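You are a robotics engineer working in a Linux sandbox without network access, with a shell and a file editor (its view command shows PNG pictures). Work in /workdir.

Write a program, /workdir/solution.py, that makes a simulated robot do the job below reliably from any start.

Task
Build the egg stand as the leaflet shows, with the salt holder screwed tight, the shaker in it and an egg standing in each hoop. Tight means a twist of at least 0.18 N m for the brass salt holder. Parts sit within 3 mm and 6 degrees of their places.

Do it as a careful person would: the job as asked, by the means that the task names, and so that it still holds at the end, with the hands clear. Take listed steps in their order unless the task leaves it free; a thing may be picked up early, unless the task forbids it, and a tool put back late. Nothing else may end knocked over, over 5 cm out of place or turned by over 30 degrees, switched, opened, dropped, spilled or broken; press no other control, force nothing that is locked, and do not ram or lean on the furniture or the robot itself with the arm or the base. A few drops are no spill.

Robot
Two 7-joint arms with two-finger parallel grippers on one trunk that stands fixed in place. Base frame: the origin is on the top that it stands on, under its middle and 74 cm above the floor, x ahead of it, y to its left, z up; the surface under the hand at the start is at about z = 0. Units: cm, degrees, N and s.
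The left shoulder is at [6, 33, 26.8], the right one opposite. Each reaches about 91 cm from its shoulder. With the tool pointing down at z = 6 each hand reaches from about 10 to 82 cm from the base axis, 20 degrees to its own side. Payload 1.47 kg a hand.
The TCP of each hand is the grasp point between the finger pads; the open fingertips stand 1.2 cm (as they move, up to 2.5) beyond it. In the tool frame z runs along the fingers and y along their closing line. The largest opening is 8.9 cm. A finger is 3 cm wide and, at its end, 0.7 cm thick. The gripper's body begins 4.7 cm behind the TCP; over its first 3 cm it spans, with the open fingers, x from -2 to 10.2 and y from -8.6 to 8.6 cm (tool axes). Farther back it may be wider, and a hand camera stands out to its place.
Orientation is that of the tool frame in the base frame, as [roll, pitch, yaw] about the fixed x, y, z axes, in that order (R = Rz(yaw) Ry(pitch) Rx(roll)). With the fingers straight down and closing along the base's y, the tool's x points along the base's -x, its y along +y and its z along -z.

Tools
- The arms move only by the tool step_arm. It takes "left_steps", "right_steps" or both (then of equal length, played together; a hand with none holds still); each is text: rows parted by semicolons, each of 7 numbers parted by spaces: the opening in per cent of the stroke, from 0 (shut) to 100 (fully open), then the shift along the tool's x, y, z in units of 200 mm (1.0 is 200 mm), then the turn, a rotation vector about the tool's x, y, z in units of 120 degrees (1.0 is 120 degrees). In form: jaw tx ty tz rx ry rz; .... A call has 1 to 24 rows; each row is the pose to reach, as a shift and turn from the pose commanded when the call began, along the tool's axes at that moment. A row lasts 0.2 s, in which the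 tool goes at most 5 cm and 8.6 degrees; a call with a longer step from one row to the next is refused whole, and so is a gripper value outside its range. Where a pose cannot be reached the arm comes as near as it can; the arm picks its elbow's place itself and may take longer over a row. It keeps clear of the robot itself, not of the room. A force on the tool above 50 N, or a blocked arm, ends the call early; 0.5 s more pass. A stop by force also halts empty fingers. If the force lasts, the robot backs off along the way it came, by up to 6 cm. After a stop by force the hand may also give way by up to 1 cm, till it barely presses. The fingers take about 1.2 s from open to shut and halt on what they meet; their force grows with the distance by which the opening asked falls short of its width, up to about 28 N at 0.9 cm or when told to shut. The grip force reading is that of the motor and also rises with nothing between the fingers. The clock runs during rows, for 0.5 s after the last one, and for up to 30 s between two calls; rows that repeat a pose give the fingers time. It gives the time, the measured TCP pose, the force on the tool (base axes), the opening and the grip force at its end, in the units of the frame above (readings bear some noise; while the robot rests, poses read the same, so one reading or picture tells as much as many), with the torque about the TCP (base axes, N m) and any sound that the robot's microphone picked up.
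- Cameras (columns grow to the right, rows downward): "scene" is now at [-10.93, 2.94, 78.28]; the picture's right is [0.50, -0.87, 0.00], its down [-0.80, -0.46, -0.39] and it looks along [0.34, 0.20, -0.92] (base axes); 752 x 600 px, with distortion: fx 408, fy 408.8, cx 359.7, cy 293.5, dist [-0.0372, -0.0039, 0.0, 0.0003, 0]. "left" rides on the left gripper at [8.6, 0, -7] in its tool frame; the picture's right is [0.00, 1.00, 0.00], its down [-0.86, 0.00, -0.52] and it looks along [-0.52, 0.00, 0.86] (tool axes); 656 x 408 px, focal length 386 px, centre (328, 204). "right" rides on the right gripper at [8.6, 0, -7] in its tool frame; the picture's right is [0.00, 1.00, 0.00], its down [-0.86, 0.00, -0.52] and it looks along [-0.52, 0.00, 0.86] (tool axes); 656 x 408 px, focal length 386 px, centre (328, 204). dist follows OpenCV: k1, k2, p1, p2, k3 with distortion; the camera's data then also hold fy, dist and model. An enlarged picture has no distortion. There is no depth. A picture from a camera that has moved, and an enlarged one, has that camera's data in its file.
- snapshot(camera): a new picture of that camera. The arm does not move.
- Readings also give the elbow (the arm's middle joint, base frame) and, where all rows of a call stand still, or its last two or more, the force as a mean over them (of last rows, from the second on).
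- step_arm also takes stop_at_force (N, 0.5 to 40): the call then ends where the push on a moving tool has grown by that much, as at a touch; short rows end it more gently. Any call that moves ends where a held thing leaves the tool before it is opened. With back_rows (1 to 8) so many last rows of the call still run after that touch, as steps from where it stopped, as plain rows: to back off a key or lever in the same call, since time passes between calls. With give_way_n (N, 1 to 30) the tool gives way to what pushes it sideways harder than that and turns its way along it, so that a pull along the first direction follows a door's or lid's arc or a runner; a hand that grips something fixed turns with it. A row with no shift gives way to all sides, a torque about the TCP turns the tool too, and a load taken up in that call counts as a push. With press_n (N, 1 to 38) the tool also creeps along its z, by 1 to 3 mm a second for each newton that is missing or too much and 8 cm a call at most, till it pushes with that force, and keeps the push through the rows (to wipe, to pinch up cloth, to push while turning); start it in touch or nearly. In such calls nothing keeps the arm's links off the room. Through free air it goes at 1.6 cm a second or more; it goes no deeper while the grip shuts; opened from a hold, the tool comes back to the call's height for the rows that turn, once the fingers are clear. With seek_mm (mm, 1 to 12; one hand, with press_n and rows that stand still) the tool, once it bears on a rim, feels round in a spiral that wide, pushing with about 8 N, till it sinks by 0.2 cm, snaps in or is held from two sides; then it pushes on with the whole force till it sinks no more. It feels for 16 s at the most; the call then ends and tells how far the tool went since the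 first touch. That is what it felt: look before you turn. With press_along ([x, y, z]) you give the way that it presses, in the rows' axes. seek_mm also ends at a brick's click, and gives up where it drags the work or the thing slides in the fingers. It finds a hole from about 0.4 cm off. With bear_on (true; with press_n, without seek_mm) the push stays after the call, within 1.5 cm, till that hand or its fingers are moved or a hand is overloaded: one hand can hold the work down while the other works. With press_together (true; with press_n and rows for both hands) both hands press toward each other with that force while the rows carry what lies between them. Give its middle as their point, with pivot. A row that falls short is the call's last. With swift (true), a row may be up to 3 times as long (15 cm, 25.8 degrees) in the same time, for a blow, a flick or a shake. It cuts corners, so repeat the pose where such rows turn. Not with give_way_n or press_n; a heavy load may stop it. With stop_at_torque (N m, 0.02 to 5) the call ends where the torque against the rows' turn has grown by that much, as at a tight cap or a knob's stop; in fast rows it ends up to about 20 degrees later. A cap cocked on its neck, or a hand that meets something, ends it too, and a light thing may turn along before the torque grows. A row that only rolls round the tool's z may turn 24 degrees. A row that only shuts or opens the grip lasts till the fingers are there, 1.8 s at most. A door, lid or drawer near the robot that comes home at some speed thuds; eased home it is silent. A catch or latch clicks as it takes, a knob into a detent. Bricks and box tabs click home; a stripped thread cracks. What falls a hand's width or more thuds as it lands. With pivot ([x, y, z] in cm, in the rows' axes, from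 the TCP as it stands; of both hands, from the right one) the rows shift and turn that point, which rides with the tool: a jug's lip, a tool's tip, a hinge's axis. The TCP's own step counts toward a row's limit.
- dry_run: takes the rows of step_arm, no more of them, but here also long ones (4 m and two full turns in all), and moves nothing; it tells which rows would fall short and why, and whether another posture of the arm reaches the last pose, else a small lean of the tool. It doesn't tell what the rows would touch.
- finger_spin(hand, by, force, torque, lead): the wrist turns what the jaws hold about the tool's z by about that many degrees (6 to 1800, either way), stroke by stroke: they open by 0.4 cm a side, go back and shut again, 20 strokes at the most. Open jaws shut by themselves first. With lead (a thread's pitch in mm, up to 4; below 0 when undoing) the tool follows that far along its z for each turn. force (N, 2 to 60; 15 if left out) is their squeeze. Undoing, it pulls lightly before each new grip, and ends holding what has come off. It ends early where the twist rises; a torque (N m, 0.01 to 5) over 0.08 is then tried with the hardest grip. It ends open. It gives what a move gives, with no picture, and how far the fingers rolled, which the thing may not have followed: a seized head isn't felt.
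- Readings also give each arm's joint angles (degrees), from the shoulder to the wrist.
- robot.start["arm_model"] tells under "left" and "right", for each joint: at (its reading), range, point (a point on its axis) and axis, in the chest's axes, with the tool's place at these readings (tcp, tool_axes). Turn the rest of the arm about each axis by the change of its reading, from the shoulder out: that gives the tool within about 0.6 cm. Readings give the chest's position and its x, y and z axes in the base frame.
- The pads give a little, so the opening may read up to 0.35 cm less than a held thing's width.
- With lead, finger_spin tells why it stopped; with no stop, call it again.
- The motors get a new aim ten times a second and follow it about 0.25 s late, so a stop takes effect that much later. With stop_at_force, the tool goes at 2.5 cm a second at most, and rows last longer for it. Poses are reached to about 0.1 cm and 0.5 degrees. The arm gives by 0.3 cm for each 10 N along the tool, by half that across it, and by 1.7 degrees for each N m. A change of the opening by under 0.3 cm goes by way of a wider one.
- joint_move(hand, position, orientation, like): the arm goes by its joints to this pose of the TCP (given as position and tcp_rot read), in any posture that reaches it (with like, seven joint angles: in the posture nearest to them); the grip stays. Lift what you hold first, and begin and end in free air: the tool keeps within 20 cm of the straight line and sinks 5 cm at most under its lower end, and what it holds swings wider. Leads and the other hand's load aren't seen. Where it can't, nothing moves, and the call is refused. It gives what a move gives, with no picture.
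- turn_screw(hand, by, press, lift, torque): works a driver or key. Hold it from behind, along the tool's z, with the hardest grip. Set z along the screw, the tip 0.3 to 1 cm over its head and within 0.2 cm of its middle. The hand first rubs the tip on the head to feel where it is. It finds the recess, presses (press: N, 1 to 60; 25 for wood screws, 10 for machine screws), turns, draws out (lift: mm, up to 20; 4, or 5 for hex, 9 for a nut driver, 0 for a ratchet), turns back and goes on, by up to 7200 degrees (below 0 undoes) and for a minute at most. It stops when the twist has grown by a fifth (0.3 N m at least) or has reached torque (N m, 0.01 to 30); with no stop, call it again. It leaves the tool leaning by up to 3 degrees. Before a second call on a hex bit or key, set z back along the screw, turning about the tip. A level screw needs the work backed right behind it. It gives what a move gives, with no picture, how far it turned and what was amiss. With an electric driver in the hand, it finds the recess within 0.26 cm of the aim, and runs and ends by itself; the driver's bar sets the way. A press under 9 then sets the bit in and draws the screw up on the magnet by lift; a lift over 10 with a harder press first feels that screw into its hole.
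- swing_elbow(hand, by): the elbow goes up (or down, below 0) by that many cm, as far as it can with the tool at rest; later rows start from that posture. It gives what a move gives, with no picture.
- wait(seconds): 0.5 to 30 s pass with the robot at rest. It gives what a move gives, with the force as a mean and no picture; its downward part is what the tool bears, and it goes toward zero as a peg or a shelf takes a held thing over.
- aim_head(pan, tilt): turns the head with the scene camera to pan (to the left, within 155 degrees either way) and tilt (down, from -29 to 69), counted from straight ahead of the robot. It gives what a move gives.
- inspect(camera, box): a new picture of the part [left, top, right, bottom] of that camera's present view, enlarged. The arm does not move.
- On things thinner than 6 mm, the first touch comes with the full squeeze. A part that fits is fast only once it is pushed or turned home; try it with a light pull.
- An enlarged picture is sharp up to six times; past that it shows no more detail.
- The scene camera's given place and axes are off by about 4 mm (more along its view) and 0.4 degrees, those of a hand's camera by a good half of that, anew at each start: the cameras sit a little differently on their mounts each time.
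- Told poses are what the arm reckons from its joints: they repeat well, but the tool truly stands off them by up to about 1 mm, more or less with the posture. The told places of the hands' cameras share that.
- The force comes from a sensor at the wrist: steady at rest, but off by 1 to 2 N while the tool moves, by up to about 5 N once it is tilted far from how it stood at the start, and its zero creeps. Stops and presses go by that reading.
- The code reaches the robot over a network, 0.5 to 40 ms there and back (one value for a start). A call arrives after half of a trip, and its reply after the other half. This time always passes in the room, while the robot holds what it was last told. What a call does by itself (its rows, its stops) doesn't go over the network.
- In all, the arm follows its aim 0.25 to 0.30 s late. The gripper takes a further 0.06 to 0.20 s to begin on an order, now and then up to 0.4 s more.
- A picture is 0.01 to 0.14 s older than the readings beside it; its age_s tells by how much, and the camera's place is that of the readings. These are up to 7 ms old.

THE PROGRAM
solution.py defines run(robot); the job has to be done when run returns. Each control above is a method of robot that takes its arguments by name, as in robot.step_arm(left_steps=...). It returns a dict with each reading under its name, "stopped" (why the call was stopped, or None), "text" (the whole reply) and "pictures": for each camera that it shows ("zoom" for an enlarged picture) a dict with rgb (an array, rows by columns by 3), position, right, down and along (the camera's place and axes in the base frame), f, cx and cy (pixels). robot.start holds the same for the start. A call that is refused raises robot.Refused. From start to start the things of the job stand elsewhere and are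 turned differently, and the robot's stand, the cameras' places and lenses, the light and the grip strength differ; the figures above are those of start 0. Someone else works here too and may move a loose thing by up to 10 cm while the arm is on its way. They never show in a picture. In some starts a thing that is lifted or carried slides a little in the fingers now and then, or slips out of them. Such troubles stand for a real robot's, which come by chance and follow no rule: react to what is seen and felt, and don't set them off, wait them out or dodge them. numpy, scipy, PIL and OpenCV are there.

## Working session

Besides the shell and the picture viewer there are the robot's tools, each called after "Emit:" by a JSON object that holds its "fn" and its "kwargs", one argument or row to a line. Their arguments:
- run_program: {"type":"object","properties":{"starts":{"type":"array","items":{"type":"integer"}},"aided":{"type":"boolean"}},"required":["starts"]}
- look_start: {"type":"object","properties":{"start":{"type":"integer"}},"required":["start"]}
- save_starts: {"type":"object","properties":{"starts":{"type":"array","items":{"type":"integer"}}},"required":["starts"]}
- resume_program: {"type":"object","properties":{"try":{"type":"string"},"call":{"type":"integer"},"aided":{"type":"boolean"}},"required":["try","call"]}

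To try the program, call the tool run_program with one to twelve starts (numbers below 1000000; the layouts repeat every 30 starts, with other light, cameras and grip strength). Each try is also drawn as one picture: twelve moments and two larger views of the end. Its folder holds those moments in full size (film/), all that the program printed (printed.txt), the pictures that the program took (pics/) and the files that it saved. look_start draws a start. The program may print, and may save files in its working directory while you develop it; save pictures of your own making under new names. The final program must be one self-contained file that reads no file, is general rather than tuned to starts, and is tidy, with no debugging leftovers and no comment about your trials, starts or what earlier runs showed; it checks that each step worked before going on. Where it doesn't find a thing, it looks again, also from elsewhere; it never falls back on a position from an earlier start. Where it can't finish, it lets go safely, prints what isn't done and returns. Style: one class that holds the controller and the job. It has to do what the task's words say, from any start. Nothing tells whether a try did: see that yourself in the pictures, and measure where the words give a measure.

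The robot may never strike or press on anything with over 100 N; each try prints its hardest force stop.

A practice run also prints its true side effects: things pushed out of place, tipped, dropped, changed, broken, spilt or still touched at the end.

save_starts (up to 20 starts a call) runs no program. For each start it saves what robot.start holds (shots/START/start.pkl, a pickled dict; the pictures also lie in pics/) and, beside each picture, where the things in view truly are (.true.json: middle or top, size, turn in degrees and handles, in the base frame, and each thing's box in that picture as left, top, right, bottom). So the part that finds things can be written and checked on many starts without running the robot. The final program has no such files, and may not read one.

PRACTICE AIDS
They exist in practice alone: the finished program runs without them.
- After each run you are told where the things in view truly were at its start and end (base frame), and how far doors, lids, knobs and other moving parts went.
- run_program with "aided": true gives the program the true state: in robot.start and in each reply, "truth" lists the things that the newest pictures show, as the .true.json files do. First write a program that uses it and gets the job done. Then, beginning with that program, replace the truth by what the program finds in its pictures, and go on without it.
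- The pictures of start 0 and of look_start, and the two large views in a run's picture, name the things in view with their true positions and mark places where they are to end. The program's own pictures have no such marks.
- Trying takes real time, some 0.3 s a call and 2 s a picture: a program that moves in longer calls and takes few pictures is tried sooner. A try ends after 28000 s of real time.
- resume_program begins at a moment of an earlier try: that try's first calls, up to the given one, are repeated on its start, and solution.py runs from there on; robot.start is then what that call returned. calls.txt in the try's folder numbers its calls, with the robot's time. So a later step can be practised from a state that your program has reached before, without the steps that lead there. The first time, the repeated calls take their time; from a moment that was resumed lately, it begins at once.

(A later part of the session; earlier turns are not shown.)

Emit:
{"fn": "run_program", "kwargs": {
  "starts": [116,123,128,131,134,142,155,157,169,176,177,184],
  "aided": true
}}

```text
start 116: the program ran to its end; ended at 751 s after 383 calls; force stops 0; side effects: none; picture: runs/019_start116/film.png
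truly, at the start (base frame, cm): egg stand foot middle [39.2, 4.0, 6.5], turned -177.0 degrees; short brass stem middle [9.2, 3.6, 1.7], turned -59.0 degrees; egg carrier middle [34.3, -16.9, 0.9], turned -54.0 degrees; long black stem middle [20.8, 4.5, 2.3], turned -151.0 degrees; blue salt shaker middle [22.4, -0.8, 3.2], turned 103.0 degrees; boiled egg middle [25.3, 19.7, 2.9], turned -65.0 degrees; boiled egg middle [47.5, 43.0, 2.9], turned -53.0 degrees; boiled egg middle [22.2, 10.9, 2.9], turned 77.0 degrees; boiled egg middle [31.5, 33.5, 3.2], turned 52.0 degrees; boiled egg middle [42.4, 15.9, 2.9], turned 20.0 degrees; boiled egg middle [11.0, 11.9, 2.9], turned 65.0 degrees; brass salt holder middle [12.9, -18.6, 1.8], turned 127.0 degrees; egg stand leaflet middle [61.9, 7.0, 13.3], turned -90.0 degrees; pulp egg flat middle [28.1, 34.3, 0.9], turned -95.0 degrees; yellow scrap tray middle [43.0, -36.0, 1.3], turned -90.0 degrees
truly, at the end (base frame, cm): egg stand foot middle [39.2, 4.1, 6.5], turned -177.0 degrees; short brass stem middle [39.2, 4.1, 3.9], turned -98.0 degrees; egg carrier middle [39.2, 4.0, 6.5], turned -15.0 degrees; long black stem middle [39.2, 4.1, 9.7], turned -157.0 degrees; blue salt shaker middle [39.2, 4.0, 16.8], turned 109.0 degrees; boiled egg middle [40.8, -2.0, 7.7], turned -121.0 degrees; boiled egg middle [34.8, -0.4, 7.7], turned -108.0 degrees; boiled egg middle [33.2, 5.6, 7.7], turned 70.0 degrees; boiled egg middle [37.6, 10.0, 7.7], turned -63.0 degrees; boiled egg middle [45.2, 2.4, 7.7], turned 17.0 degrees; boiled egg middle [43.6, 8.3, 7.7], turned 112.0 degrees; brass salt holder middle [39.2, 4.1, 13.8], turned 145.0 degrees; peg board middle [26.0, -68.5, 1.0], turned -90.0 degrees
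The egg stand is built.

start 123: the program ran to its end; ended at 681 s after 348 calls; force stops 0; side effects: none; picture: runs/019_start123/film.png
truly, at the start (base frame, cm): egg stand foot middle [34.8, -2.8, 6.5], turned -90.0 degrees; egg carrier middle [39.3, -21.3, 0.9], turned 94.0 degrees; long black stem middle [27.2, -37.6, 2.3], turned -148.0 degrees; blue salt shaker middle [29.0, 11.1, 3.2], turned 97.0 degrees; boiled egg middle [9.7, 10.9, 2.9], turned -64.0 degrees; boiled egg middle [38.0, 9.4, 2.9], turned -108.0 degrees; boiled egg middle [15.5, 27.3, 2.9], turned -157.0 degrees; boiled egg middle [45.2, 11.9, 2.9], turned 2.0 degrees; boiled egg middle [46.3, -0.1, 2.9], turned 160.0 degrees; egg stand leaflet middle [61.6, -5.2, 13.3], turned -90.0 degrees; pulp egg flat middle [32.0, 23.0, 0.9], turned -90.0 degrees; yellow scrap tray middle [43.0, -46.0, 1.3], turned -90.0 degrees; worn brown seal middle [33.0, -49.0, 0.4], turned -90.0 degrees; new red seal middle [25.0, -49.0, 0.4], turned -90.0 degrees
truly, at the end (base frame, cm): egg stand foot middle [34.8, -2.8, 6.5], turned -90.0 degrees; egg carrier middle [34.8, -2.8, 6.5], turned 128.0 degrees; long black stem middle [34.7, -2.8, 9.7], turned 177.0 degrees; blue salt shaker middle [34.8, -2.7, 16.8], turned 90.0 degrees; boiled egg middle [37.0, 3.0, 7.7], turned -4.0 degrees; boiled egg middle [28.6, -3.6, 7.7], turned -11.0 degrees; boiled egg middle [30.9, 2.1, 7.7], turned -80.0 degrees; boiled egg middle [38.6, -7.6, 7.7], turned -158.0 degrees; boiled egg middle [32.4, -8.5, 7.7], turned -59.0 degrees; boiled egg middle [40.9, -1.9, 7.7], turned 125.0 degrees; brass salt holder middle [34.8, -2.8, 13.8], turned -42.0 degrees; peg board middle [26.0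, -78.5, 1.0], turned -90.0 degrees
The egg stand is built.

start 128: the program ran to its end; ended at 705 s after 369 calls; force stops 0; side effects: none; picture: runs/019_start128/film.png
truly, at the start (base frame, cm): egg stand foot middle [37.5, 18.0, 6.5], turned 91.0 degrees; short brass stem middle [23.9, 12.3, 1.7], turned -91.0 degrees; egg carrier middle [34.0, -1.3, 0.9], turned -175.0 degrees; long black stem middle [20.0, 17.2, 2.3], turned -158.0 degrees; blue salt shaker middle [18.7, 33.0, 3.2], turned -147.0 degrees; boiled egg middle [25.7, 28.2, 2.9], turned 136.0 degrees; boiled egg middle [27.7, 37.7, 2.9], turned -133.0 degrees; boiled egg middle [40.4, 47.8, 2.9], turned 73.0 degrees; boiled egg middle [39.4, 30.7, 2.9], turned -142.0 degrees; boiled egg middle [7.8, 57.1, 2.9], turned 98.0 degrees; pulp egg flat middle [27.0, 48.0, 0.9], turned -90.0 degrees; egg stand leaflet middle [56.9, 22.0, 13.3], turned -90.0 degrees; yellow scrap tray middle [38.0, -21.0, 1.3], turned -90.0 degrees
truly, at the end (base frame, cm): egg stand foot middle [37.5, 18.0, 6.5], turned 91.0 degrees; short brass stem middle [37.5, 18.1, 3.9], turned -112.0 degrees; egg carrier middle [37.5, 18.0, 6.5], turned 143.0 degrees; long black stem middle [37.5, 18.0, 9.7], turned -157.0 degrees; blue salt shaker middle [37.6, 18.0, 16.8], turned -162.0 degrees; boiled egg middle [31.8, 15.6, 7.7], turned 110.0 degrees; boiled egg middle [36.7, 11.8, 7.7], turned -145.0 degrees; boiled egg middle [43.2, 20.4, 7.7], turned -178.0 degrees; boiled egg middle [38.3, 24.1, 7.7], turned 43.0 degrees; boiled egg middle [32.6, 21.7, 7.7], turned 180.0 degrees; boiled egg middle [42.4, 14.2, 7.7], turned -17.0 degrees; brass salt holder middle [37.5, 18.0, 13.8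], turned 2.0 degrees; clear globe middle [18.0, -96.0, 4.6], turned -90.0 degrees; peg board middle [21.0, -53.5, 1.0], turned -90.0 degrees
The egg stand is built.

start 131: the program ran to its end; ended at 892 s after 461 calls; force stops 0; side effects: none; picture: runs/019_start131/film.png
truly, at the start (base frame, cm): egg stand foot middle [38.4, 5.2, 6.5], turned -172.0 degrees; short brass stem middle [14.3, -17.9, 1.7], turned 173.0 degrees; egg carrier middle [38.7, -16.4, 0.9], turned 59.0 degrees; long black stem middle [20.2, -2.2, 2.3], turned 25.0 degrees; blue salt shaker middle [14.1, 4.4, 3.2], turned 147.0 degrees; boiled egg middle [46.9, 41.1, 2.9], turned -27.0 degrees; boiled egg middle [9.1, 15.0, 2.9], turned 34.0 degrees; boiled egg middle [16.5, 20.5, 2.9], turned -81.0 degrees; boiled egg middle [42.1, 21.8, 2.9], turned 76.0 degrees; boiled egg middle [51.5, 32.9, 2.9], turned -133.0 degrees; boiled egg middle [31.7, 21.0, 2.9], turned 69.0 degrees; brass salt holder middle [21.8, 13.1, 1.8], turned 121.0 degrees; egg stand leaflet middle [61.9, 7.0, 13.3], turned -90.0 degrees; pulp egg flat middle [32.0, 33.0, 0.9], turned -90.0 degrees; yellow scrap tray middle [43.0, -36.0, 1.3], turned -90.0 degrees; worn brown seal middle [33.0, -39.0, 0.4], turned -90.0 degrees
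truly, at the end (base frame, cm): egg stand foot middle [38.4, 5.2, 6.5], turned -172.0 degrees; short brass stem middle [38.4, 5.2, 3.9], turned -174.0 degrees; egg carrier middle [38.4, 5.3, 6.5], turned 39.0 degrees; long black stem middle [38.4, 5.2, 9.7], turned 65.0 degrees; blue salt shaker middle [38.5, 5.2, 16.8], turned 91.0 degrees; boiled egg middle [33.6, 1.4, 7.7], turned -83.0 degrees; boiled egg middle [37.5, 11.4, 7.7], turned 122.0 degrees; boiled egg middle [39.4, -0.9, 7.7], turned 3.0 degrees; boiled egg middle [32.6, 7.5, 7.7], turned 20.0 degrees; boiled egg middle [44.2, 3.0, 7.7], turned 107.0 degrees; boiled egg middle [43.2, 9.1, 7.7], turned 20.0 degrees; brass salt holder middle [38.4, 5.2, 13.8], turned 164.0 degrees; peg board middle [26.0, -68.5, 1.0], turned -90.0 degrees
Setback: the holder is not in its place.
The egg stand is built.

start 134: the program ran to its end; ended at 758 s after 386 calls; force stops 0; side effects: none; picture: runs/019_start134/film.png
truly, at the start (base frame, cm): egg stand foot middle [37.7, 7.0, 6.5], turned 19.0 degrees; short brass stem middle [19.7, 19.8, 1.7], turned -92.0 degrees; egg carrier middle [36.6, -16.9, 0.9], turned -78.0 degrees; long black stem middle [10.2, 22.4, 2.3], turned -92.0 degrees; blue salt shaker middle [34.2, 21.7, 3.2], turned 23.0 degrees; boiled egg middle [15.8, -6.3, 2.9], turned -150.0 degrees; boiled egg middle [40.8, 46.0, 2.9], turned -76.0 degrees; boiled egg middle [35.8, 36.2, 3.5], turned 120.0 degrees; boiled egg middle [25.4, 1.6, 2.9], turned -180.0 degrees; brass salt holder middle [13.3, -15.1, 1.8], turned 50.0 degrees; egg stand leaflet middle [61.0, 13.0, 13.3], turned -88.0 degrees; pulp egg flat middle [35.8, 32.8, 0.9], turned -89.0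 degrees
truly, at the end (base frame, cm): egg stand foot middle [43.9, 1.6, 6.5], turned 21.0 degrees; short brass stem middle [43.9, 1.6, 3.9], turned -123.0 degrees; egg carrier middle [43.9, 1.6, 6.5], turned -45.0 degrees; long black stem middle [43.9, 1.5, 9.7], turned -148.0 degrees; blue salt shaker middle [43.9, 1.6, 16.8], turned -4.0 degrees; boiled egg middle [48.3, -2.8, 7.7], turned -131.0 degrees; boiled egg middle [39.5, 6.0, 7.7], turned -89.0 degrees; boiled egg middle [37.9, 0.0, 7.7], turned 129.0 degrees; boiled egg middle [42.3, -4.4, 7.7], turned 139.0 degrees; boiled egg middle [45.5, 7.6, 7.7], turned -101.0 degrees; boiled egg middle [49.9, 3.2, 7.7], turned 138.0 degrees; brass salt holder middle [43.9, 1.6, 13.8], turned 56.0 degrees; peg board middle [26.0, -68.5, 1.0], turned -90.0 degrees
The egg stand is built.

start 142: the program ran to its end; ended at 672 s after 345 calls; force stops 0; side effects: none; picture: runs/019_start142/film.png
truly, at the start (base frame, cm): egg stand foot middle [35.0, -14.2, 6.5], turned -85.0 degrees; short brass stem middle [28.2, -0.1, 1.7], turned -91.0 degrees; egg carrier middle [38.6, -35.5, 0.9], turned -30.0 degrees; long black stem middle [48.1, -14.4, 2.3], turned 104.0 degrees; blue salt shaker middle [24.1, -5.2, 3.2], turned -96.0 degrees; boiled egg middle [46.4, -4.2, 2.9], turned -177.0 degrees; boiled egg middle [9.6, -3.3, 2.9], turned 152.0 degrees; boiled egg middle [37.0, 21.0, 3.2], turned -9.0 degrees; boiled egg middle [38.5, 1.3, 2.9], turned 58.0 degrees; brass salt holder middle [16.4, -17.3, 1.8], turned -155.0 degrees; pulp egg flat middle [32.3, 15.6, 0.9], turned -101.0 degrees; egg stand leaflet middle [61.2, -11.6, 13.3], turned -91.0 degrees
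truly, at the end (base frame, cm): egg stand foot middle [35.0, -14.2, 6.5], turned -85.0 degrees; short brass stem middle [35.0, -14.2, 3.9], turned -82.0 degrees; egg carrier middle [35.1, -14.2, 6.5], turned 23.0 degrees; long black stem middle [35.0, -14.2, 9.7], turned 112.0 degrees; blue salt shaker middle [35.1, -14.2, 16.8], turned -49.0 degrees; boiled egg middle [30.1, -10.4, 7.7], turned -46.0 degrees; boiled egg middle [40.7, -11.7, 7.7], turned 22.0 degrees; boiled egg middle [29.4, -16.6, 7.7], turned 160.0 degrees; boiled egg middle [35.8, -8.0, 7.7], turned -145.0 degrees; boiled egg middle [34.3, -20.3, 7.7], turned -86.0 degrees; boiled egg middle [40.1, -17.9, 7.7], turned -146.0 degrees; brass salt holder middle [35.0, -14.2, 13.8], turned -154.0 degrees; peg board middle [26.0, -88.5, 1.0], turned -90.0 degrees; new red seal middle [25.0, -59.0, 0.4], turned -90.0 degrees; worn brown seal middle [33.0, -59.0, 0.4], turned -90.0 degrees
The egg stand is built.

start 155: the program ran to its end; ended at 840 s after 435 calls; force stops 0; side effects: none; picture: runs/019_start155/film.png
truly, at the start (base frame, cm): egg stand foot middle [34.1, -5.7, 6.5], turned 166.0 degrees; short brass stem middle [8.8, -20.9, 1.7], turned -7.0 degrees; egg carrier middle [40.3, -26.0, 0.9], turned 80.0 degrees; long black stem middle [17.5, 3.5, 2.3], turned 66.0 degrees; blue salt shaker middle [40.3, 11.1, 3.2], turned 62.0 degrees; boiled egg middle [57.8, 40.8, 2.2], turned -52.0 degrees; boiled egg middle [17.0, -4.9, 2.9], turned 155.0 degrees; boiled egg middle [32.6, 34.9, 2.9], turned 0.0 degrees; boiled egg middle [5.0, 16.6, 2.9], turned -164.0 degrees; boiled egg middle [47.4, 4.5, 2.9], turned 131.0 degrees; boiled egg middle [23.1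, 10.6, 2.9], turned -19.0 degrees; brass salt holder middle [24.3, -19.6, 1.8], turned -176.0 degrees; pulp egg flat middle [33.2, 22.8, 0.9], turned -95.0 degrees; egg stand leaflet middle [61.9, -3.0, 13.3], turned -90.0 degrees
truly, at the end (base frame, cm): egg stand foot middle [34.1, -5.6, 6.5], turned 166.0 degrees; short brass stem middle [34.0, -5.7, 3.9], turned -8.0 degrees; egg carrier middle [34.1, -5.6, 6.5], turned 135.0 degrees; long black stem middle [34.1, -5.7, 9.7], turned 44.0 degrees; blue salt shaker middle [34.0, -5.6, 16.8], turned 36.0 degrees; boiled egg middle [38.5, -10.1, 7.7], turned -133.0 degrees; boiled egg middle [28.1, -7.2, 7.7], turned 22.0 degrees; boiled egg middle [35.7, 0.3, 7.7], turned 174.0 degrees; boiled egg middle [40.1, -4.1, 7.7], turned -175.0 degrees; boiled egg middle [32.5, -11.6, 7.7], turned 166.0 degrees; boiled egg middle [29.7, -1.2, 7.7], turned 139.0 degrees; brass salt holder middle [34.1, -5.6, 13.8], turned 160.0 degrees; peg board middle [26.0, -78.5, 1.0], turned -90.0 degrees
Setback: the egg is not where it was seen.
The egg stand is built.

start 157: the program ran to its end; ended at 732 s after 378 calls; force stops 0; side effects: none; picture: runs/019_start157/film.png
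truly, at the start (base frame, cm): egg stand foot middle [31.8, 0.0, 6.5], turned 114.0 degrees; short brass stem middle [26.9, 14.5, 1.7], turned 71.0 degrees; egg carrier middle [31.6, -20.0, 0.9], turned -8.0 degrees; long black stem middle [18.4, -15.8, 2.3], turned -45.0 degrees; blue salt shaker middle [46.0, 4.3, 3.2], turned -62.0 degrees; boiled egg middle [43.5, 20.2, 2.9], turned -33.0 degrees; boiled egg middle [35.7, 34.0, 3.0], turned 4.0 degrees; boiled egg middle [31.3, 48.4, 2.9], turned 86.0 degrees; boiled egg middle [16.4, 32.1, 2.9], turned 33.0 degrees; boiled egg middle [45.7, 43.9, 2.9], turned -91.0 degrees; boiled egg middle [47.8, 31.8, 2.9], turned -76.0 degrees; brass salt holder middle [19.4, 14.9, 1.8], turned -175.0 degrees; pulp egg flat middle [32.1, 33.1, 0.9], turned -90.0 degrees; yellow scrap tray middle [43.0, -36.0, 1.3], turned -90.0 degrees; worn brown seal middle [33.0, -39.0, 0.4], turned -90.0 degrees; beer tap leaflet middle [61.9, -71.0, 13.3], turned -90.0 degrees
truly, at the end (base frame, cm): egg stand foot middle [31.7, 0.0, 6.5], turned 114.0 degrees; short brass stem middle [31.8, -0.1, 3.9], turned 11.0 degrees; egg carrier middle [31.8, -0.1, 6.5], turned 30.0 degrees; long black stem middle [31.8, 0.0, 9.7], turned -4.0 degrees; blue salt shaker middle [31.8, 0.0, 16.8], turned -71.0 degrees; boiled egg middle [37.2, 3.0, 7.7], turned 133.0 degrees; boiled egg middle [37.1, -3.1, 7.7], turned 102.0 degrees; boiled egg middle [31.7, -6.2, 7.7], turned 131.0 degrees; boiled egg middle [31.8, 6.1, 7.7], turned 83.0 degrees; boiled egg middle [26.4, -3.1, 7.7], turned -159.0 degrees; boiled egg middle [26.4, 3.1, 7.7], turned 175.0 degrees; brass salt holder middle [31.7, 0.0, 13.8], turned 156.0 degrees; peg board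 middle [26.0, -68.5, 1.0], turned -90.0 degrees
The egg stand is built.

start 169: the program ran to its end; ended at 788 s after 410 calls; force stops 0; side effects: none; picture: runs/019_start169/film.png
truly, at the start (base frame, cm): egg stand foot middle [30.6, -10.7, 6.5], turned -80.0 degrees; short brass stem middle [19.7, -18.5, 1.7], turned 4.0 degrees; egg carrier middle [34.0, -33.7, 0.9], turned -94.0 degrees; long black stem middle [41.4, -6.9, 2.3], turned -159.0 degrees; blue salt shaker middle [11.7, 15.3, 3.2], turned 130.0 degrees; boiled egg middle [8.7, 8.5, 2.9], turned 29.0 degrees; boiled egg middle [48.7, 11.8, 2.9], turned -101.0 degrees; boiled egg middle [32.6, 30.6, 2.9], turned -165.0 degrees; boiled egg middle [28.0, 6.0, 2.9], turned -19.0 degrees; boiled egg middle [46.6, 28.0, 2.9], turned 147.0 degrees; brass salt holder middle [7.9, -7.5, 1.8], turned 156.0 degrees; egg stand leaflet middle [55.3, -15.9, 13.3], turned -87.0 degrees; pulp egg flat middle [27.0, 18.0, 0.9], turned -90.0 degrees; yellow scrap tray middle [38.0, -51.0, 1.3], turned -90.0 degrees
truly, at the end (base frame, cm): egg stand foot middle [30.6, -10.7, 6.5], turned -80.0 degrees; short brass stem middle [30.5, -10.7, 3.9], turned 23.0 degrees; egg carrier middle [30.6, -10.8, 6.5], turned -45.0 degrees; long black stem middle [30.6, -10.7, 9.7], turned -167.0 degrees; blue salt shaker middle [30.7, -10.8, 16.8], turned 151.0 degrees; boiled egg middle [35.0, -15.2, 7.7], turned -8.0 degrees; boiled egg middle [26.2, -6.4, 7.7], turned 32.0 degrees; boiled egg middle [36.6, -9.2, 7.7], turned 117.0 degrees; boiled egg middle [24.6, -12.4, 7.7], turned 69.0 degrees; boiled egg middle [29.0, -16.8, 7.7], turned -73.0 degrees; boiled egg middle [32.3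, -4.8, 7.7], turned -68.0 degrees; brass salt holder middle [30.6, -10.7, 13.8], turned -56.0 degrees; peg board middle [21.0, -83.5, 1.0], turned -90.0 degrees; new red seal middle [20.0, -54.0, 0.4], turned -90.0 degrees
Setback: the carrier slipped out of the fingers.
The egg stand is built.

start 176: the program ran to its end; ended at 881 s after 459 calls; force stops 0; side effects: none; picture: runs/019_start176/film.png
truly, at the start (base frame, cm): egg stand foot middle [39.2, 4.1, 6.5], turned -177.0 degrees; short brass stem middle [9.2, 3.6, 1.7], turned -59.0 degrees; egg carrier middle [34.3, -16.8, 0.9], turned -54.0 degrees; long black stem middle [20.8, 4.5, 2.3], turned -151.0 degrees; blue salt shaker middle [22.4, -0.8, 3.2], turned 103.0 degrees; boiled egg middle [25.3, 19.7, 2.9], turned -65.0 degrees; boiled egg middle [47.5, 43.0, 2.9], turned -53.0 degrees; boiled egg middle [22.2, 10.9, 2.9], turned 77.0 degrees; boiled egg middle [31.5, 33.5, 3.2], turned 52.0 degrees; boiled egg middle [42.4, 15.9, 2.9], turned 20.0 degrees; boiled egg middle [11.0, 11.9, 2.9], turned 65.0 degrees; brass salt holder middle [12.9, -18.6, 1.8], turned 127.0 degrees; egg stand leaflet middle [61.9, 7.0, 13.3], turned -90.0 degrees; pulp egg flat middle [28.1, 34.3, 0.9], turned -95.0 degrees
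truly, at the end (base frame, cm): egg stand foot middle [39.2, 4.1, 6.5], turned -177.0 degrees; short brass stem middle [39.2, 4.1, 3.9], turned -110.0 degrees; egg carrier middle [39.2, 4.0, 6.5], turned -61.0 degrees; long black stem middle [39.2, 4.1, 9.7], turned -157.0 degrees; blue salt shaker middle [39.1, 4.0, 16.8], turned 129.0 degrees; boiled egg middle [33.0, 4.1, 7.7], turned 72.0 degrees; boiled egg middle [36.0, -1.3, 7.7], turned 179.0 degrees; boiled egg middle [36.2, 9.5, 7.7], turned 127.0 degrees; boiled egg middle [42.4, 9.4, 7.7], turned 18.0 degrees; boiled egg middle [45.4, 3.9, 7.7], turned 16.0 degrees; boiled egg middle [42.2, -1.4, 7.7], turned 7.0 degrees; brass salt holder middle [39.2, 4.1, 13.8], turned 176.0 degrees; peg board middle [26.0, -68.5, 1.0], turned -90.0 degrees
Setback: the egg is not where it was seen.
The egg stand is built.

start 177: the program ran to its end; ended at 885 s after 492 calls; force stops 0; side effects: none; picture: runs/019_start177/film.png
truly, at the start (base frame, cm): egg stand foot middle [36.4, -11.5, 6.5], turned -86.0 degrees; short brass stem middle [38.2, -42.9, 1.7], turned -122.0 degrees; egg carrier middle [37.5, -30.0, 0.9], turned 8.0 degrees; long black stem middle [13.8, -5.7, 2.3], turned 37.0 degrees; blue salt shaker middle [16.2, -15.8, 3.2], turned -140.0 degrees; boiled egg middle [39.7, 0.3, 2.9], turned 17.0 degrees; boiled egg middle [10.9, 5.6, 2.9], turned -31.0 degrees; boiled egg middle [21.9, 1.4, 2.9], turned -154.0 degrees; boiled egg middle [33.4, 28.6, 2.9], turned -83.0 degrees; boiled egg middle [57.6, 16.1, 2.9], turned -150.0 degrees; boiled egg middle [23.3, -10.0, 2.9], turned -89.0 degrees; brass salt holder middle [25.6, -50.9, 1.8], turned 13.0 degrees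; egg stand leaflet middle [61.1, -13.2, 13.3], turned -91.0 degrees; pulp egg flat middle [32.0, 13.0, 0.9], turned -90.0 degrees; yellow scrap tray middle [43.0, -56.0, 1.3], turned -90.0 degrees
truly, at the end (base frame, cm): egg stand foot middle [36.4, -11.5, 6.5], turned -86.0 degrees; short brass stem middle [36.4, -11.6, 3.9], turned -143.0 degrees; egg carrier middle [36.4, -11.5, 6.5], turned 68.0 degrees; long black stem middle [36.4, -11.5, 9.7], turned 20.0 degrees; blue salt shaker middle [36.5, -11.5, 16.8], turned -110.0 degrees; boiled egg middle [40.2, -16.4, 7.7], turned -59.0 degrees; boiled egg middle [42.6, -10.7, 7.7], turned 65.0 degrees; boiled egg middle [34.1, -17.2, 7.7], turned 51.0 degrees; boiled egg middle [38.8, -5.8, 7.7], turned 121.0 degrees; boiled egg middle [32.7, -6.6, 7.7], turned 173.0 degrees; boiled egg middle [30.3, -12.3, 7.7], turned 36.0 degrees; brass salt holder middle [36.4, -11.5, 13.8], turned 23.0 degrees; peg board middle [26.0, -88.5, 1.0], turned -90.0 degrees; new red seal middle [25.0, -59.0, 0.4], turned -90.0 degrees; worn brown seal middle [33.0, -59.0, 0.4], turned -90.0 degrees
Setback: the fingers did not close on the holder.
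The egg stand is built.

start 184: the program ran to its end; ended at 786 s after 404 calls; force stops 0; side effects: none; picture: runs/019_start184/film.png
truly, at the start (base frame, cm): egg stand foot middle [35.1, 17.6, 6.5], turned -157.0 degrees; short brass stem middle [11.4, -1.0, 1.7], turned -161.0 degrees; egg carrier middle [31.4, -2.3, 0.9], turned -87.0 degrees; long black stem middle [15.5, 22.8, 2.3], turned 116.0 degrees; blue salt shaker middle [20.7, 17.2, 3.2], turned -110.0 degrees; boiled egg middle [5.0, 43.0, 2.9], turned 135.0 degrees; boiled egg middle [9.3, 51.4, 2.9], turned -92.0 degrees; boiled egg middle [46.3, 56.6, 2.9], turned -137.0 degrees; boiled egg middle [6.7, 20.1, 2.9], turned 13.0 degrees; boiled egg middle [26.9, 32.1, 2.9], turned -11.0 degrees; boiled egg middle [28.2, 60.2, 2.9], turned 45.0 degrees; pulp egg flat middle [27.0, 48.0, 0.9], turned -90.0 degrees; egg stand leaflet middle [56.9, 22.0, 13.3], turned -90.0 degrees; yellow scrap tray middle [38.0, -21.0, 1.3], turned -90.0 degrees
truly, at the end (base frame, cm): egg stand foot middle [35.0, 17.6, 6.5], turned -158.0 degrees; short brass stem middle [35.0, 17.6, 3.9], turned -172.0 degrees; egg carrier middle [35.0, 17.6, 6.5], turned -37.0 degrees; long black stem middle [35.1, 17.5, 9.7], turned 90.0 degrees; blue salt shaker middle [35.0, 17.5, 16.8], turned -130.0 degrees; boiled egg middle [34.2, 11.4, 7.7], turned -27.0 degrees; boiled egg middle [35.8, 23.7, 7.7], turned -68.0 degrees; boiled egg middle [40.7, 20.0, 7.7], turned -63.0 degrees; boiled egg middle [29.3, 15.2, 7.7], turned -137.0 degrees; boiled egg middle [30.1, 21.4, 7.7], turned -96.0 degrees; boiled egg middle [39.9, 13.8, 7.7], turned -38.0 degrees; brass salt holder middle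 [35.0, 17.6, 13.8], turned -92.0 degrees; clear globe middle [18.0, -96.0, 4.6], turned -90.0 degrees; peg board middle [21.0, -53.5, 1.0], turned -90.0 degrees
The egg stand is built.
```

```bash
cd /workdir && N=9 python3 dev/sum.py 019 | cut -c1-175
```

```text
== 019_start116 end t 751.4 cpu 80.0026167 roll 1450.0 tilts [0, 0, 1, 1, 1, 3] other 0 noway 0
   review 1 brass stem [39.16 4.13 3.86] tilt 0.0 err [-0.04 0.03 -0.04] truetilt 0 sup 0.65 score 0.53
   CARRY [ 30. -12.5 0. ] table tilt 15 yaw 15 call 149
   grip egg [43.74 8.71 14.26] tilt 8.3 err [ 0.04 0.01 -0.14] truetilt 9 moved [ 0.13 -0.06 0.13] turned 8.2 True
   REVIEW-BAD 1 egg [43.56 8.33 7.59] tilt 5.2 err [-0.04 0.03 -0.11] truetilt 3 sup 0.99 score 0.97
== 019_start123 end t 681.3 cpu 74.857431612 roll 1450.0 tilts [3, 0, 3, 0, 1, 2] other 0 noway 0
   review 1 brass stem [34.81 -2.86 3.82] tilt 0.0 err [ 0.01 -0.16 -0.08] truetilt 0 sup 0.83 score 0.53
   REVIEW-BAD 4 egg [37.1 2.97 7.66] tilt 5.0 err [ 0.1 -0.03 -0.04] truetilt 3 sup 0.96 score 0.92
== 019_start128 end t 705.2 cpu 80.485880182 roll 1467.0 tilts [2, 1, 1, 3, 2, 2] other 0 noway 0
   HEIGHT carrier [37.59 18.08 6.52] tilt 0.1 err [0.09 0.08 0.02] truetilt 0 moved [ 0. -0. 0.27]
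   holder 156 t274 step_arm l {'stop_at_force': 3.75} p[37.44, 18.14, 16.32] F[0.1, -0.1, -0.2] M[0.03, 0.06, -0.03] w4.08 g27.0 stopped in row 6 (left hand): t
   sight True shaker [18.7 33.07 3.11] tilt 0.0 err [-0. 0.07 -0.09] truetilt 0 sup 0.90 score 0.52
   shaker 192 t431 step_arm r {'stop_at_force': 2.5} p[38.29, 17.71, 18.96] F[-0.4, -0.1, 1.3] M[0.02, -0.07, -0.01] w3.2 g15.9 stopped in row 9 (right hand): t
   grip egg [32.16 21.62 13.89] tilt 0.2 err [ 0.06 0.02 -0.01] truetilt 0 moved [-0.2 -0.03 0.4 ] turned 0.1 True
   grip egg [37.42 11.34 13.94] tilt 0.1 err [ 0.12 0.04 -0.06] truetilt 1 moved [-0.49 0.1 0.28] turned 0.1 True
   315 REFUSED joint_move it found no way there; nothing moved [-14. 19. -35. 123. 25. 89. 2.] [32. 50. 11.] from [-10.2, 38.8, -70.6, 118.9, 16.1, 91.9, 145.1] [11.47,
   317 REFUSED joint_move it found no way there; nothing moved [-27. 21. -18. 119. 15. 90. 3.] [31. 51. 10.] from [-9.3, 28.3, -71.3, 116.6, 8.0, 97.0, 150.9] [11.4, 63
== 019_start131 end t 891.6 cpu 105.344166755 roll 1464.0 tilts [2, 2, 2, 1, 0, 1] other 0 noway 0
   black stem 110 t204 step_arm l {'stop_at_force': 6.0} p[38.3, 4.91, 17.17] F[-0.8, -0.1, 0.3] M[0.08, -0.02, 0.0] w2.25 g21.4 stopped in row 11 (left hand): the 
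   REVIEW-BAD 1 holder [38.47 5.15 13.74] tilt 1.2 err [-2.13 19.85 11.94] truetilt 180 sup 0.30 score 0.00
   REVIEW-BAD 3 holder [38.42 5.23 13.61] tilt 1.4 err [-2.18 19.93 11.81] truetilt 180 sup 0.22 score 0.00
   Setback: the holder is not in its place.
   LOOK AGAIN [38.5 5.04 -0. ] call 155
   REVIEW-BAD 3 holder [38.46 5.13 13.79] tilt 0.0 err [-2.14 19.83 11.99] truetilt 180 sup 0.00 score 0.00
   PICK holder [ 40.64 -14.93 3.53] right cost 8.0 tilt -30 yaw -231 cpu 4.6 call 161
   STUDY holder [ 40.62 -14.81 1.81] tilt 179.9 err [ 0.02 -0.11 0.01] truetilt 180 score 0.72
   PICK holder [ 40.62 -14.81 3.61] right cost 8.1 tilt -30 yaw -120 cpu 3.2 call 167
== 019_start134 end t 758.2 cpu 83.856648011 roll 1450.0 tilts [0, 0, 0, 1, 2, 0] other 0 noway 0
   stand foot [37.65 7. 6.43] tilt 0.0 err [-6.15 5.5 -0.07] truetilt 0 yaw 0.0 False []
   carrier 109 t209 step_arm l {'stop_at_force': 10.0} p[43.99, 1.57, 14.74] F[-0.3, -0.2, -1.2] M[0.02, -0.05, 0.0] w2.59 g27.3 stopped in row 4 (left hand): th
   HEIGHT carrier [44. 1.45 12.52] tilt 0.0 err [ 0.1 -0.05 0.02] truetilt 0 moved [-0. 0. -0.03]
   holder 174 t311 step_arm l {'stop_at_force': 3.75} p[44.02, 1.62, 16.31] F[-1.8, -0.6, -0.7] M[-0.04, 0.01, 0.01] w4.03 g27.5 stopped in row 6 (left hand): t
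   STUDY egg [35.81 36.21 3.53] tilt 2.9 err [0.01 0.01 0.03] truetilt 3 score 0.92
   sight False egg [35.81 36.21 3.53] tilt 2.9 err [0.01 0.01 0.03] truetilt 3 sup 0.89 score 0.92
== 019_start142 end t 672.5 cpu 73.742572781 roll 1473.0 tilts [4, 2, 1, 1, 1, 5] other 0 noway 0
   review 1 black stem [ 34.97 -14.23 9.64] tilt 0.0 err [-0.03 -0.03 -0.06] truetilt 0 sup 0.83 score 0.49
   sight True egg [ 16.61 -10.61 2.85] tilt 0.0 err [ 0.01 -0.01 -0.05] truetilt 0 sup 0.98 score 0.50
   grip egg [ 33.76 -25.64 14.7 ] tilt 0.1 err [-0.04 0.06 0. ] truetilt 0 moved [ 0.18 0.09 -0.29] turned 0.1 True
== 019_start155 end t 839.8 cpu 103.580327436 roll 1450.0 tilts [1, 0, 0, 0, 1, 1] other 0 noway 0
   grip egg [35.23 1.02 14.25] tilt 0.2 err [-0.07 0.12 -0.05] truetilt 0 moved [-0.26 -0.02 -0.03] turned 0.1 True
   PICK egg [55.4 39.37 2.38] left cost 7.4 tilt -30 yaw -158 cpu 2.5 call 308
   STUDY egg [57.7 41.03 2.19] tilt 93.3 err [-0.1 0.23 -0.01] truetilt 93 score 0.86
   PICK egg [55.47 39.27 2.35] left cost 7.0 tilt -30 yaw -127 cpu 2.7 call 318
   CARRY None tilt -30 yaw -126 call 329
   CARRY [21. 8.25 0. ] table tilt 60 yaw 20 call 332
   grip egg [26. 8.93 9.63] tilt 0.1 err [0.1 0.13 0.03] truetilt 4 moved [-0.19 0.07 0.02] turned 0.1 True
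   grip egg [20.98 8.32 4.28] tilt 0.1 err [ 0.08 0.22 -0.02] truetilt 6 moved [-0.08 0.04 0.01] turned 0.0 True
   SIGHT refuted egg [20.98 8.27 2.85] tilt 0.0 err [-2.22 -2.53 0.65] truetilt 87
== 019_start157 end t 732.0 cpu 83.318452134 roll 1450.0 tilts [3, 2, 0, 2, 2, 0] other 0 noway 0
   black stem 124 t233 step_arm l {'stop_at_force': 6.0} p[32.12, -0.27, 17.3] F[-0.5, 0.5, 0.2] M[0.0, 0.03, -0.01] w2.28 g26.6 stopped in row 12 (left hand): the 
   black stem 128 t237 step_arm l {'stop_at_force': 7.5} p[32.1, -0.2, 17.25] F[-0.4, 0.5, 0.4] M[-0.04, 0.02, 0.0] w2.28 g26.8 stopped in row 7 (left hand): the fo
   holder 166 t288 step_arm r {'stop_at_force': 3.75} p[31.77, -0.09, 16.33] F[-0.4, -0.4, -1.9] M[0.04, -0.02, 0.01] w4.08 g26.8 stopped in row 6 (right hand):
   259 DRY right hand would fall short: row 4, 5 (row 4: the arm would meet the robot's body; short by 0.6 cm and 0.0 degrees; no clear posture reaches the last pose from he
   263 DRY right hand would fall short: row 3, 4, 5 (row 3: the arm would meet the robot's body; short by 0.9 cm and 0.0 degrees; no clear posture reaches the last pose from
   STUDY egg [35.65 33.98 2.92] tilt 40.5 err [-0.05 -0.02 -0.08] truetilt 40 score 0.88
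   sight False egg [35.65 33.98 2.92] tilt 40.5 err [-0.05 -0.02 -0.08] truetilt 40 sup 0.90 score 0.88
== 019_start169 end t 787.9 cpu 96.303060424 roll 1610.0 tilts [1, 3, 3, 0, 1, 2] other 0 noway 0
   review 1 brass stem [ 30.53 -10.97 3.84] tilt 0.0 err [ 0.03 -0.27 -0.06] truetilt 0 sup 0.66 score 0.53
   carrier 80 t161 step_arm l p[34.62, -33.06, 11.34] F[-0.8, 0.2, 0.3] M[-0.03, -0.12, 0.01] w1.6 g0.1 stopped in row 4 (left hand): the held thing left the to
   Setback: the carrier slipped out of the fingers.
   LOOK AGAIN [ 34.53 -33.2 7.92] call 80
   stand foot [ 30.63 -11.07 6.44] tilt 0.0 err [ 0.03 -0.37 -0.06] truetilt 0 yaw 74.8 True [('egg stand', 0, -80.0), ('egg carri', 0, -45.0)]
   black stem 132 t232 step_arm l {'stop_at_force': 10.0} p[30.74, -10.8, 15.99] F[-0.7, 0.5, 0.1] M[0.01, -0.07, 0.0] w2.24 g27.1 stopped in row 4 (left hand): the
   HEIGHT black stem [ 30.63 -11.07 13.79] tilt 0.3 err [ 0.03 -0.27 -0.11] truetilt 1 moved [ 0. -0. -0.03]
   grip egg [32.42 -0.07 14.13] tilt 0.2 err [ 0.12 -0.17 0.03] truetilt 0 moved [-0.06 0.05 0.29] turned 0.1 True
   REVIEW-BAD 4 egg [36.65 -9.42 7.56] tilt 4.4 err [ 0.05 -0.22 -0.14] truetilt 3 sup 0.86 score 0.91
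== 019_start176 end t 881.2 cpu 105.31149305 roll 1451.0 tilts [1, 1, 0, 2, 0, 0] other 0 noway 0
   CARRY [ 30. -12.25 0. ] table tilt 15 yaw 44 call 149
   grip egg [30.52 8.87 13.93] tilt 0.2 err [ 0.02 -0.03 -0.07] truetilt 1 moved [0.46 0.03 0.33] turned 0.2 True
   grip egg [45.27 13.74 14.71] tilt 14.0 err [0.27 0.14 0.31] truetilt 11 moved [ 0.09 0.13 -0.4 ] turned 14.0 True
   CARRY None tilt -15 yaw -121 call 355
   CARRY [27.25 18.75 0. ] table tilt -29 yaw -151 call 356
   grip egg [31.73 21.16 9.89] tilt 0.3 err [0.33 0.06 0.29] truetilt 18 moved [ 0.05 -0.04 -0.08] turned 0.1 True
   grip egg [27.24 18.72 4.37] tilt 0.2 err [0.34 0.02 0.37] truetilt 18 moved [0.01 0.03 0.01] turned 0.1 True
   SIGHT refuted egg [27.25 18.74 2.85] tilt 0.0 err [-4.35 -0.66 0.65] truetilt 88
   Setback: the egg is not where it was seen.
== 019_start177 end t 884.9 cpu 102.082373787 roll 1441.0 tilts [1, 2, 2, 1, 2, 3] other 0 noway 0
   HEIGHT carrier [ 36.36 -11.61 6.55] tilt 0.3 err [-0.04 -0.11 0.05] truetilt 0 moved [ 0. -0. 0.55]
   review 1 black stem [ 36.27 -11.62 9.68] tilt 0.0 err [-0.13 -0.02 -0.02] truetilt 0 sup 0.76 score 0.47
   Setback: the fingers did not close on the holder.
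   LOOK AGAIN [ 25.69 -51.08 1.74] call 136
   PICK holder [ 21.72 -45.79 -0.03] left cost 7.3 tilt 30 yaw 59 cpu 2.4 call 142
   CARRY [ 30. -29.5 0. ] table tilt 30 yaw -247 call 162
   holder 195 t336 step_arm l {'stop_at_force': 3.75} p[36.41, -11.51, 16.34] F[-0.2, 0.6, -1.7] M[-0.04, 0.05, -0.01] w4.05 g27.4 stopped in row 5 (left hand):
   REVIEW-BAD 1 egg [ 42.49 -10.87 7.62] tilt 5.7 err [-0.01 -0.17 -0.08] truetilt 6 sup 0.95 score 0.98
   REVIEW-BAD 3 egg [ 42.57 -10.87 7.75] tilt 5.6 err [ 0.07 -0.17 0.05] truetilt 6 sup 0.90 score 0.95
== 019_start184 end t 786.1 cpu 87.252678711 roll 1450.0 tilts [4, 2, 1, 0, 1, 1] other 0 noway 0
   grip egg [29.34 21.1 13.9 ] tilt 0.2 err [-0.16 0. -0.1 ] truetilt 0 moved [-0.33 -0.01 0.45] turned 0.2 True
   grip egg [29.72 21.26 8.87] tilt 0.3 err [-0.18 -0.04 -0.23] truetilt 2 moved [-0.35 0.06 0.11] turned 0.0 True
   grip egg [39.78 12.96 14.31] tilt 0.3 err [-0.12 -0.04 -0.09] truetilt 1 moved [-0.28 -0.17 -0.05] turned 0.2 True
   279 REFUSED joint_move it found no way there; nothing moved [-28. 26. -17. 116. 28. 103. 3.] [33. 45. 12.] from [-6.2, 46.0, -70.3, 114.7, 14.3, 107.2, 142.6] [13.75,
   280 REFUSED joint_move it found no way there; nothing moved [-14. 17. -35. 132. 37. 93. 3.] [32. 43. 11.] from [-6.2, 46.0, -70.3, 114.7, 14.3, 107.2, 142.6] [13.75,
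   REVIEW-BAD 1 egg [40.46 19.98 7.63] tilt 4.1 err [-0.24 -0.02 -0.07] truetilt 4 sup 1.00 score 0.99
   REVIEW-BAD 3 egg [40.49 19.96 7.67] tilt 4.7 err [-0.21 -0.04 -0.03] truetilt 4 sup 0.98 score 0.98
   grip egg [34.59 6.29 14.23] tilt 0.0 err [-0.11 -0.01 -0.07] truetilt 4 moved [-0.11 -0.18 -0.1 ] turned 0.0 True
   grip egg [34.03 11.42 9.03] tilt 0.1 err [-0.17 -0.08 -0.07] truetilt 4 moved [-0.01 -0. 0.02] turned 0.0 True
```

```bash
cd /workdir && cat dev/f.sh; grep -n "PICK holder" runs/019_start131/log.txt | head -3; awk '/PICK holder/{c++} c==1' runs/019_start131/log.txt | cut -c1-210 | head -48
```

```text
awk -v a=$2 -v b=$3 '/^   [0-9]/{n=$1} /call [0-9]+$/{n=$NF} n>=a && n<=b' /workdir/runs/$1/log.txt | sed -e 's/stopped in row/STOP/; s/(.* hand): the force on.*//; s/stop_at_force/f/; s/step_arm//; s/ M\[[^]]*\]//; s/ truetilt/ tt/' | tr -s ' ' | cut -c1-${W:-170}
92:PICK holder [21.67 12.93  0.01] right cost 1.1 tilt 0 yaw -244 q [ 71.  11.   0. 123.   0.  46. 136.] cpu 0.3 call 121
123:PICK holder [ 40.64 -14.93   3.53] right cost 8.0 tilt -30 yaw -231 q [  8.   8.   0. 128.  29.  63.  42.] cpu 4.6 call 161
125:PICK holder [ 40.62 -14.81   3.61] right cost 8.1 tilt -30 yaw -120 q [ 37.  22.   0. 107. -11.  79. -18.] cpu 3.2 call 167
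PICK holder [21.67 12.93  0.01] right cost 1.1 tilt 0 yaw -244 q [ 71.  11.   0. 123.   0.  46. 136.] cpu 0.3 call 121
   124 t225 step_arm r  p[21.02, -74.97, 40.02] F[0.12, 0.18, -0.18] M[-0.04, 0.06, -0.01] w5.67 g0.0 
sight True holder [21.85 13.02  1.77] tilt 0.0 err [ 0.05 -0.08 -0.03] truetilt 0 sup 0.93 score 0.96
   131 t234 step_arm r  p[21.87, 12.95, 11.9] F[0.1, 0.1, -0.1] M[-0.01, 0.01, -0.01] w5.67 g0.1 
   132 t237 step_arm r {'stop_at_force': 5.0} p[21.89, 13.0, 5.4] F[0.2, 0.2, -0.3] M[-0.02, 0.03, 0.0] w5.67 g0.1 
   133 t239 step_arm r {'stop_at_force': 5.0} p[21.89, 13.02, 3.92] F[0.0, 0.2, -0.3] M[-0.02, 0.01, 0.0] w5.67 g0.1 
   134 t240 step_arm r  p[21.89, 13.02, 3.92] F[0.03, -0.01, -0.23] M[0.01, 0.02, 0.0] w4.08 g27.2 
   135 t242 step_arm r {'stop_at_force': 8.0} p[21.85, 13.06, 5.45] F[0.1, -0.1, -1.4] M[0.02, 0.01, 0.0] w4.08 g26.8 
   136 t243 step_arm r  p[21.8, 12.97, 11.87] F[0.0, -0.1, -1.6] M[0.02, -0.01, 0.0] w4.08 g27.3 
CARRY [38.34  4.99 12.  ]  tilt -0 yaw 83 call 138
grip holder [38.4   4.67 17.74] tilt 0.1 err [ 0.1  -0.13  0.04] truetilt 0 moved [-0.03 -0.04 -0.05] turned 0.2 True
stand foot [38.5   5.04  6.43] tilt 0.0 err [ 0.1  -0.16 -0.07] truetilt 0 yaw -22.0 True [('egg stand', 0, -172.0), ('egg carri', 0, 38.0)]
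   140 t248 step_arm r {'stop_at_force': 6.0} p[38.48, 5.02, 19.85] F[0.2, 0.0, -1.5] M[-0.01, 0.03, 0.0] w4.08 g26.8 
   141 t250 step_arm r {'stop_at_force': 5.0} p[38.47, 4.99, 17.38] F[-0.1, 0.1, -1.2] M[0.01, -0.02, 0.0] w4.08 g27.2 
grip holder [38.49  5.02 15.3 ] tilt 0.2 err [-0.01 -0.08 -0.  ] truetilt 0 moved [ 0.02  0.02 -0.02] turned 0.1 True
   143 t250 step_arm r {'stop_at_force': 5.0} p[38.46, 4.98, 17.41] F[0.0, 0.2, -1.3] M[-0.02, -0.01, 0.0] w4.08 g27.0 
   144 t251 wait r {'seconds': 0.5} p[38.46, 4.98, 17.41] F[-0.07, 0.12, -1.23] M[-0.01, 0.0, 0.0] w4.08 g27.1 
   145 t255 step_arm r {'stop_at_force': 3.0} p[38.4, 5.09, 16.4] F[-0.3, 2.7, -4.7] M[0.0, -0.04, 0.0] w4.08 g27.7 stopped in row 14 (right hand): the force on the tool changed by as much as was asked; the com
   146 t273 finger_spin r {'by': 720, 'lead': 1.25, 'torque': 0.28, 'force': 15} p[38.51, 4.81, 16.68] F[0.19, 0.24, -0.03] M[-0.02, 0.02, 0.0] w0.0 g20.9 the grip shut on nothing
      > fingers rolled: 0.0 | strokes: 0 | stopped: the grip shut on nothing
   147 t274 step_arm r  p[38.48, 5.04, 19.83] F[0.0, 0.1, -0.2] M[0.0, 0.0, 0.0] w0.0 g21.1 
   148 t274 step_arm r  p[38.29, 4.63, 21.81] F[-0.1, 0.0, -0.6] M[0.01, -0.02, -0.01] w0.0 g21.1 
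stand foot [38.41  5.13  6.41] tilt 0.0 err [ 0.01 -0.07 -0.09] truetilt 0 yaw -21.3 True [('egg stand', 0, -172.0), ('egg carri', 0, 39.0)]
REVIEW-BAD 1 holder [38.47  5.15 13.74] tilt 1.2 err [-2.13 19.85 11.94] truetilt 180 sup 0.30 score 0.00
stand foot [38.38  5.16  6.37] tilt 0.0 err [-0.02 -0.04 -0.13] truetilt 0 yaw -21.3 True [('egg stand', 0, -172.0), ('egg carri', 0, 39.0)]
REVIEW-BAD 3 holder [38.42  5.23 13.61] tilt 1.4 err [-2.18 19.93 11.81] truetilt 180 sup 0.22 score 0.00
Setback: the holder is not in its place.
LOOK AGAIN [38.5   5.04 -0.  ] call 155
stand foot [38.46  5.13  6.42] tilt 0.0 err [ 0.06 -0.07 -0.08] truetilt 0 yaw -21.2 True [('egg stand', 0, -172.0), ('egg carri', 0, 39.0)]
REVIEW-BAD 3 holder [38.46  5.13 13.79] tilt 0.0 err [-2.14 19.83 11.99] truetilt 180 sup 0.00 score 0.00
noted holde 41,-15 0.94 t180 | egg 47,41 0.92 | egg 32,21 0.91 | shake 14,4 0.91 | egg 16,20 0.90 | egg 51,33 0.89 | egg 9,15 0.84 | egg 42,22 0.83
```

```bash
cd /workdir && grep -E "^(review|REVIEW)" runs/019_start142/log.txt | grep egg | cut -c1-150; grep -E "^calib|^stand" runs/019_start169/log.txt | cut -c1-150 | head -14; grep -A1 finger_spin runs/019_start169/log.txt | cut -c1-260
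```

```text
review 1 egg [ 29.32 -16.68   7.69] tilt 1.7 err [-0.08 -0.08 -0.01] truetilt 1 sup 0.97 score 0.81
review 1 egg [ 40.08 -17.87   7.75] tilt 3.1 err [-0.02  0.03  0.05] truetilt 5 sup 0.89 score 0.57
review 1 egg [ 30.06 -10.48   7.71] tilt 2.9 err [-0.04 -0.08  0.01] truetilt 4 sup 0.98 score 0.78
review 1 egg [35.76 -8.06  7.7 ] tilt 0.5 err [-0.04 -0.06 -0.  ] truetilt 1 sup 0.94 score 0.81
review 1 egg [ 40.73 -11.76   7.71] tilt 2.1 err [ 0.03 -0.06  0.01] truetilt 2 sup 0.99 score 0.98
review 1 egg [ 34.27 -20.44   7.78] tilt 0.3 err [-0.03 -0.14  0.08] truetilt 1 sup 1.00 score 0.69
review 4 egg [ 29.32 -16.7    7.72] tilt 1.6 err [-0.08 -0.1   0.02] truetilt 1 sup 0.92 score 0.60
review 4 egg [ 40.07 -17.89   7.72] tilt 3.8 err [-0.03  0.01  0.02] truetilt 5 sup 0.89 score 0.83
review 4 egg [ 30.03 -10.5    7.72] tilt 1.7 err [-0.07 -0.1   0.02] truetilt 4 sup 0.90 score 0.69
review 4 egg [35.73 -8.07  7.67] tilt 2.9 err [-0.07 -0.07 -0.03] truetilt 1 sup 0.93 score 0.81
review 4 egg [ 40.7  -11.74   7.69] tilt 1.8 err [-0.   -0.04 -0.01] truetilt 2 sup 0.91 score 0.86
review 4 egg [ 34.33 -20.39   7.7 ] tilt 2.1 err [ 0.03 -0.09  0.  ] truetilt 1 sup 0.89 score 0.67
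calib right [ 0.23 -0.01 -0.04 -0.1   0.17  0.02] None foot [ 30.72 -10.83   6.38] tilt 0.0 err [ 0.12 -0.13 -0.12] truetilt 0
calib left [-0.09 -0.01  0.71  0.2   0.14  0.14] None foot [ 30.61 -10.96   6.38] tilt 0.0 err [ 0.01 -0.26 -0.12] truetilt 0
stand foot [ 30.5  -10.9    6.39] tilt 0.0 err [-0.1  -0.2  -0.11] truetilt 0 yaw 0.0 True [('egg stand', 0, -80.0)]
stand foot [ 30.55 -10.98   6.43] tilt 0.0 err [-0.05 -0.28 -0.07] truetilt 0 yaw 0.0 True [('egg stand', 0, -80.0)]
stand foot [ 30.61 -10.92   6.4 ] tilt 0.0 err [ 0.01 -0.22 -0.1 ] truetilt 0 yaw 0.0 True [('egg stand', 0, -80.0), ('egg carri', 0, -45.0)]
stand foot [ 30.65 -10.96   6.42] tilt 0.0 err [ 0.05 -0.26 -0.08] truetilt 0 yaw 74.8 True [('egg stand', 0, -80.0), ('egg carri', 0, -45.0)]
stand foot [ 30.63 -11.07   6.44] tilt 0.0 err [ 0.03 -0.37 -0.06] truetilt 0 yaw 74.8 True [('egg stand', 0, -80.0), ('egg carri', 0, -45.0)]
stand foot [ 30.67 -10.96   6.34] tilt 0.0 err [ 0.07 -0.26 -0.16] truetilt 0 yaw 74.8 True [('egg stand', 0, -80.0), ('egg carri', 0, -45.0)]
stand foot [ 30.68 -11.01   6.36] tilt 0.0 err [ 0.08 -0.31 -0.14] truetilt 0 yaw 74.8 True [('egg stand', 0, -80.0), ('egg carri', 0, -45.0)]
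stand foot [ 30.63 -10.94   6.38] tilt 0.0 err [ 0.03 -0.24 -0.12] truetilt 0 yaw 74.9 True [('egg stand', 0, -80.0), ('egg carri', 0, -45.0)]
stand foot [ 30.74 -10.89   6.37] tilt 0.0 err [ 0.14 -0.19 -0.13] truetilt 0 yaw 75.1 True [('egg stand', 0, -80.0), ('egg carri', 0, -45.0)]
stand foot [ 30.81 -10.9    6.38] tilt 0.0 err [ 0.21 -0.2  -0.12] truetilt 0 yaw 75.1 True [('egg stand', 0, -80.0), ('egg carri', 0, -45.0)]
stand foot [ 30.62 -10.98   6.35] tilt 0.0 err [ 0.02 -0.28 -0.15] truetilt 0 yaw 75.0 True [('egg stand', 0, -80.0), ('egg carri', 0, -45.0)]
stand foot [ 30.64 -11.02   6.33] tilt 0.0 err [ 0.04 -0.32 -0.17] truetilt 0 yaw 74.9 True [('egg stand', 0, -80.0), ('egg carri', 0, -45.0)]
   161 t311 finger_spin l {'by': 720, 'lead': 1.25, 'torque': 0.28, 'force': 15} p[30.61, -10.81, 16.4] F[-0.39, -0.15, 0.1] M[-0.01, -0.04, 0.0] w6.08 g0.1 
      > fingers rolled: 720.0 | strokes: 5
   162 t364 finger_spin l {'by': 720, 'lead': 1.25, 'torque': 0.28, 'force': 15} p[30.61, -10.85, 16.18] F[-0.64, 0.1, 0.02] M[-0.04, -0.08, 0.0] w6.12 g0.0 
      > fingers rolled: 720.0 | strokes: 5
   163 t389 finger_spin l {'by': 720, 'lead': 1.25, 'torque': 0.28, 'force': 15} p[30.55, -10.8, 16.1] F[-0.36, 0.12, 0.21] M[-0.04, -0.04, 0.0] w6.01 g0.1 the twist at the wrist rose to the torque asked for
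      > fingers rolled: 170.0 | strokes: 3 | stopped: the twist at the wrist rose to the torque asked for
```

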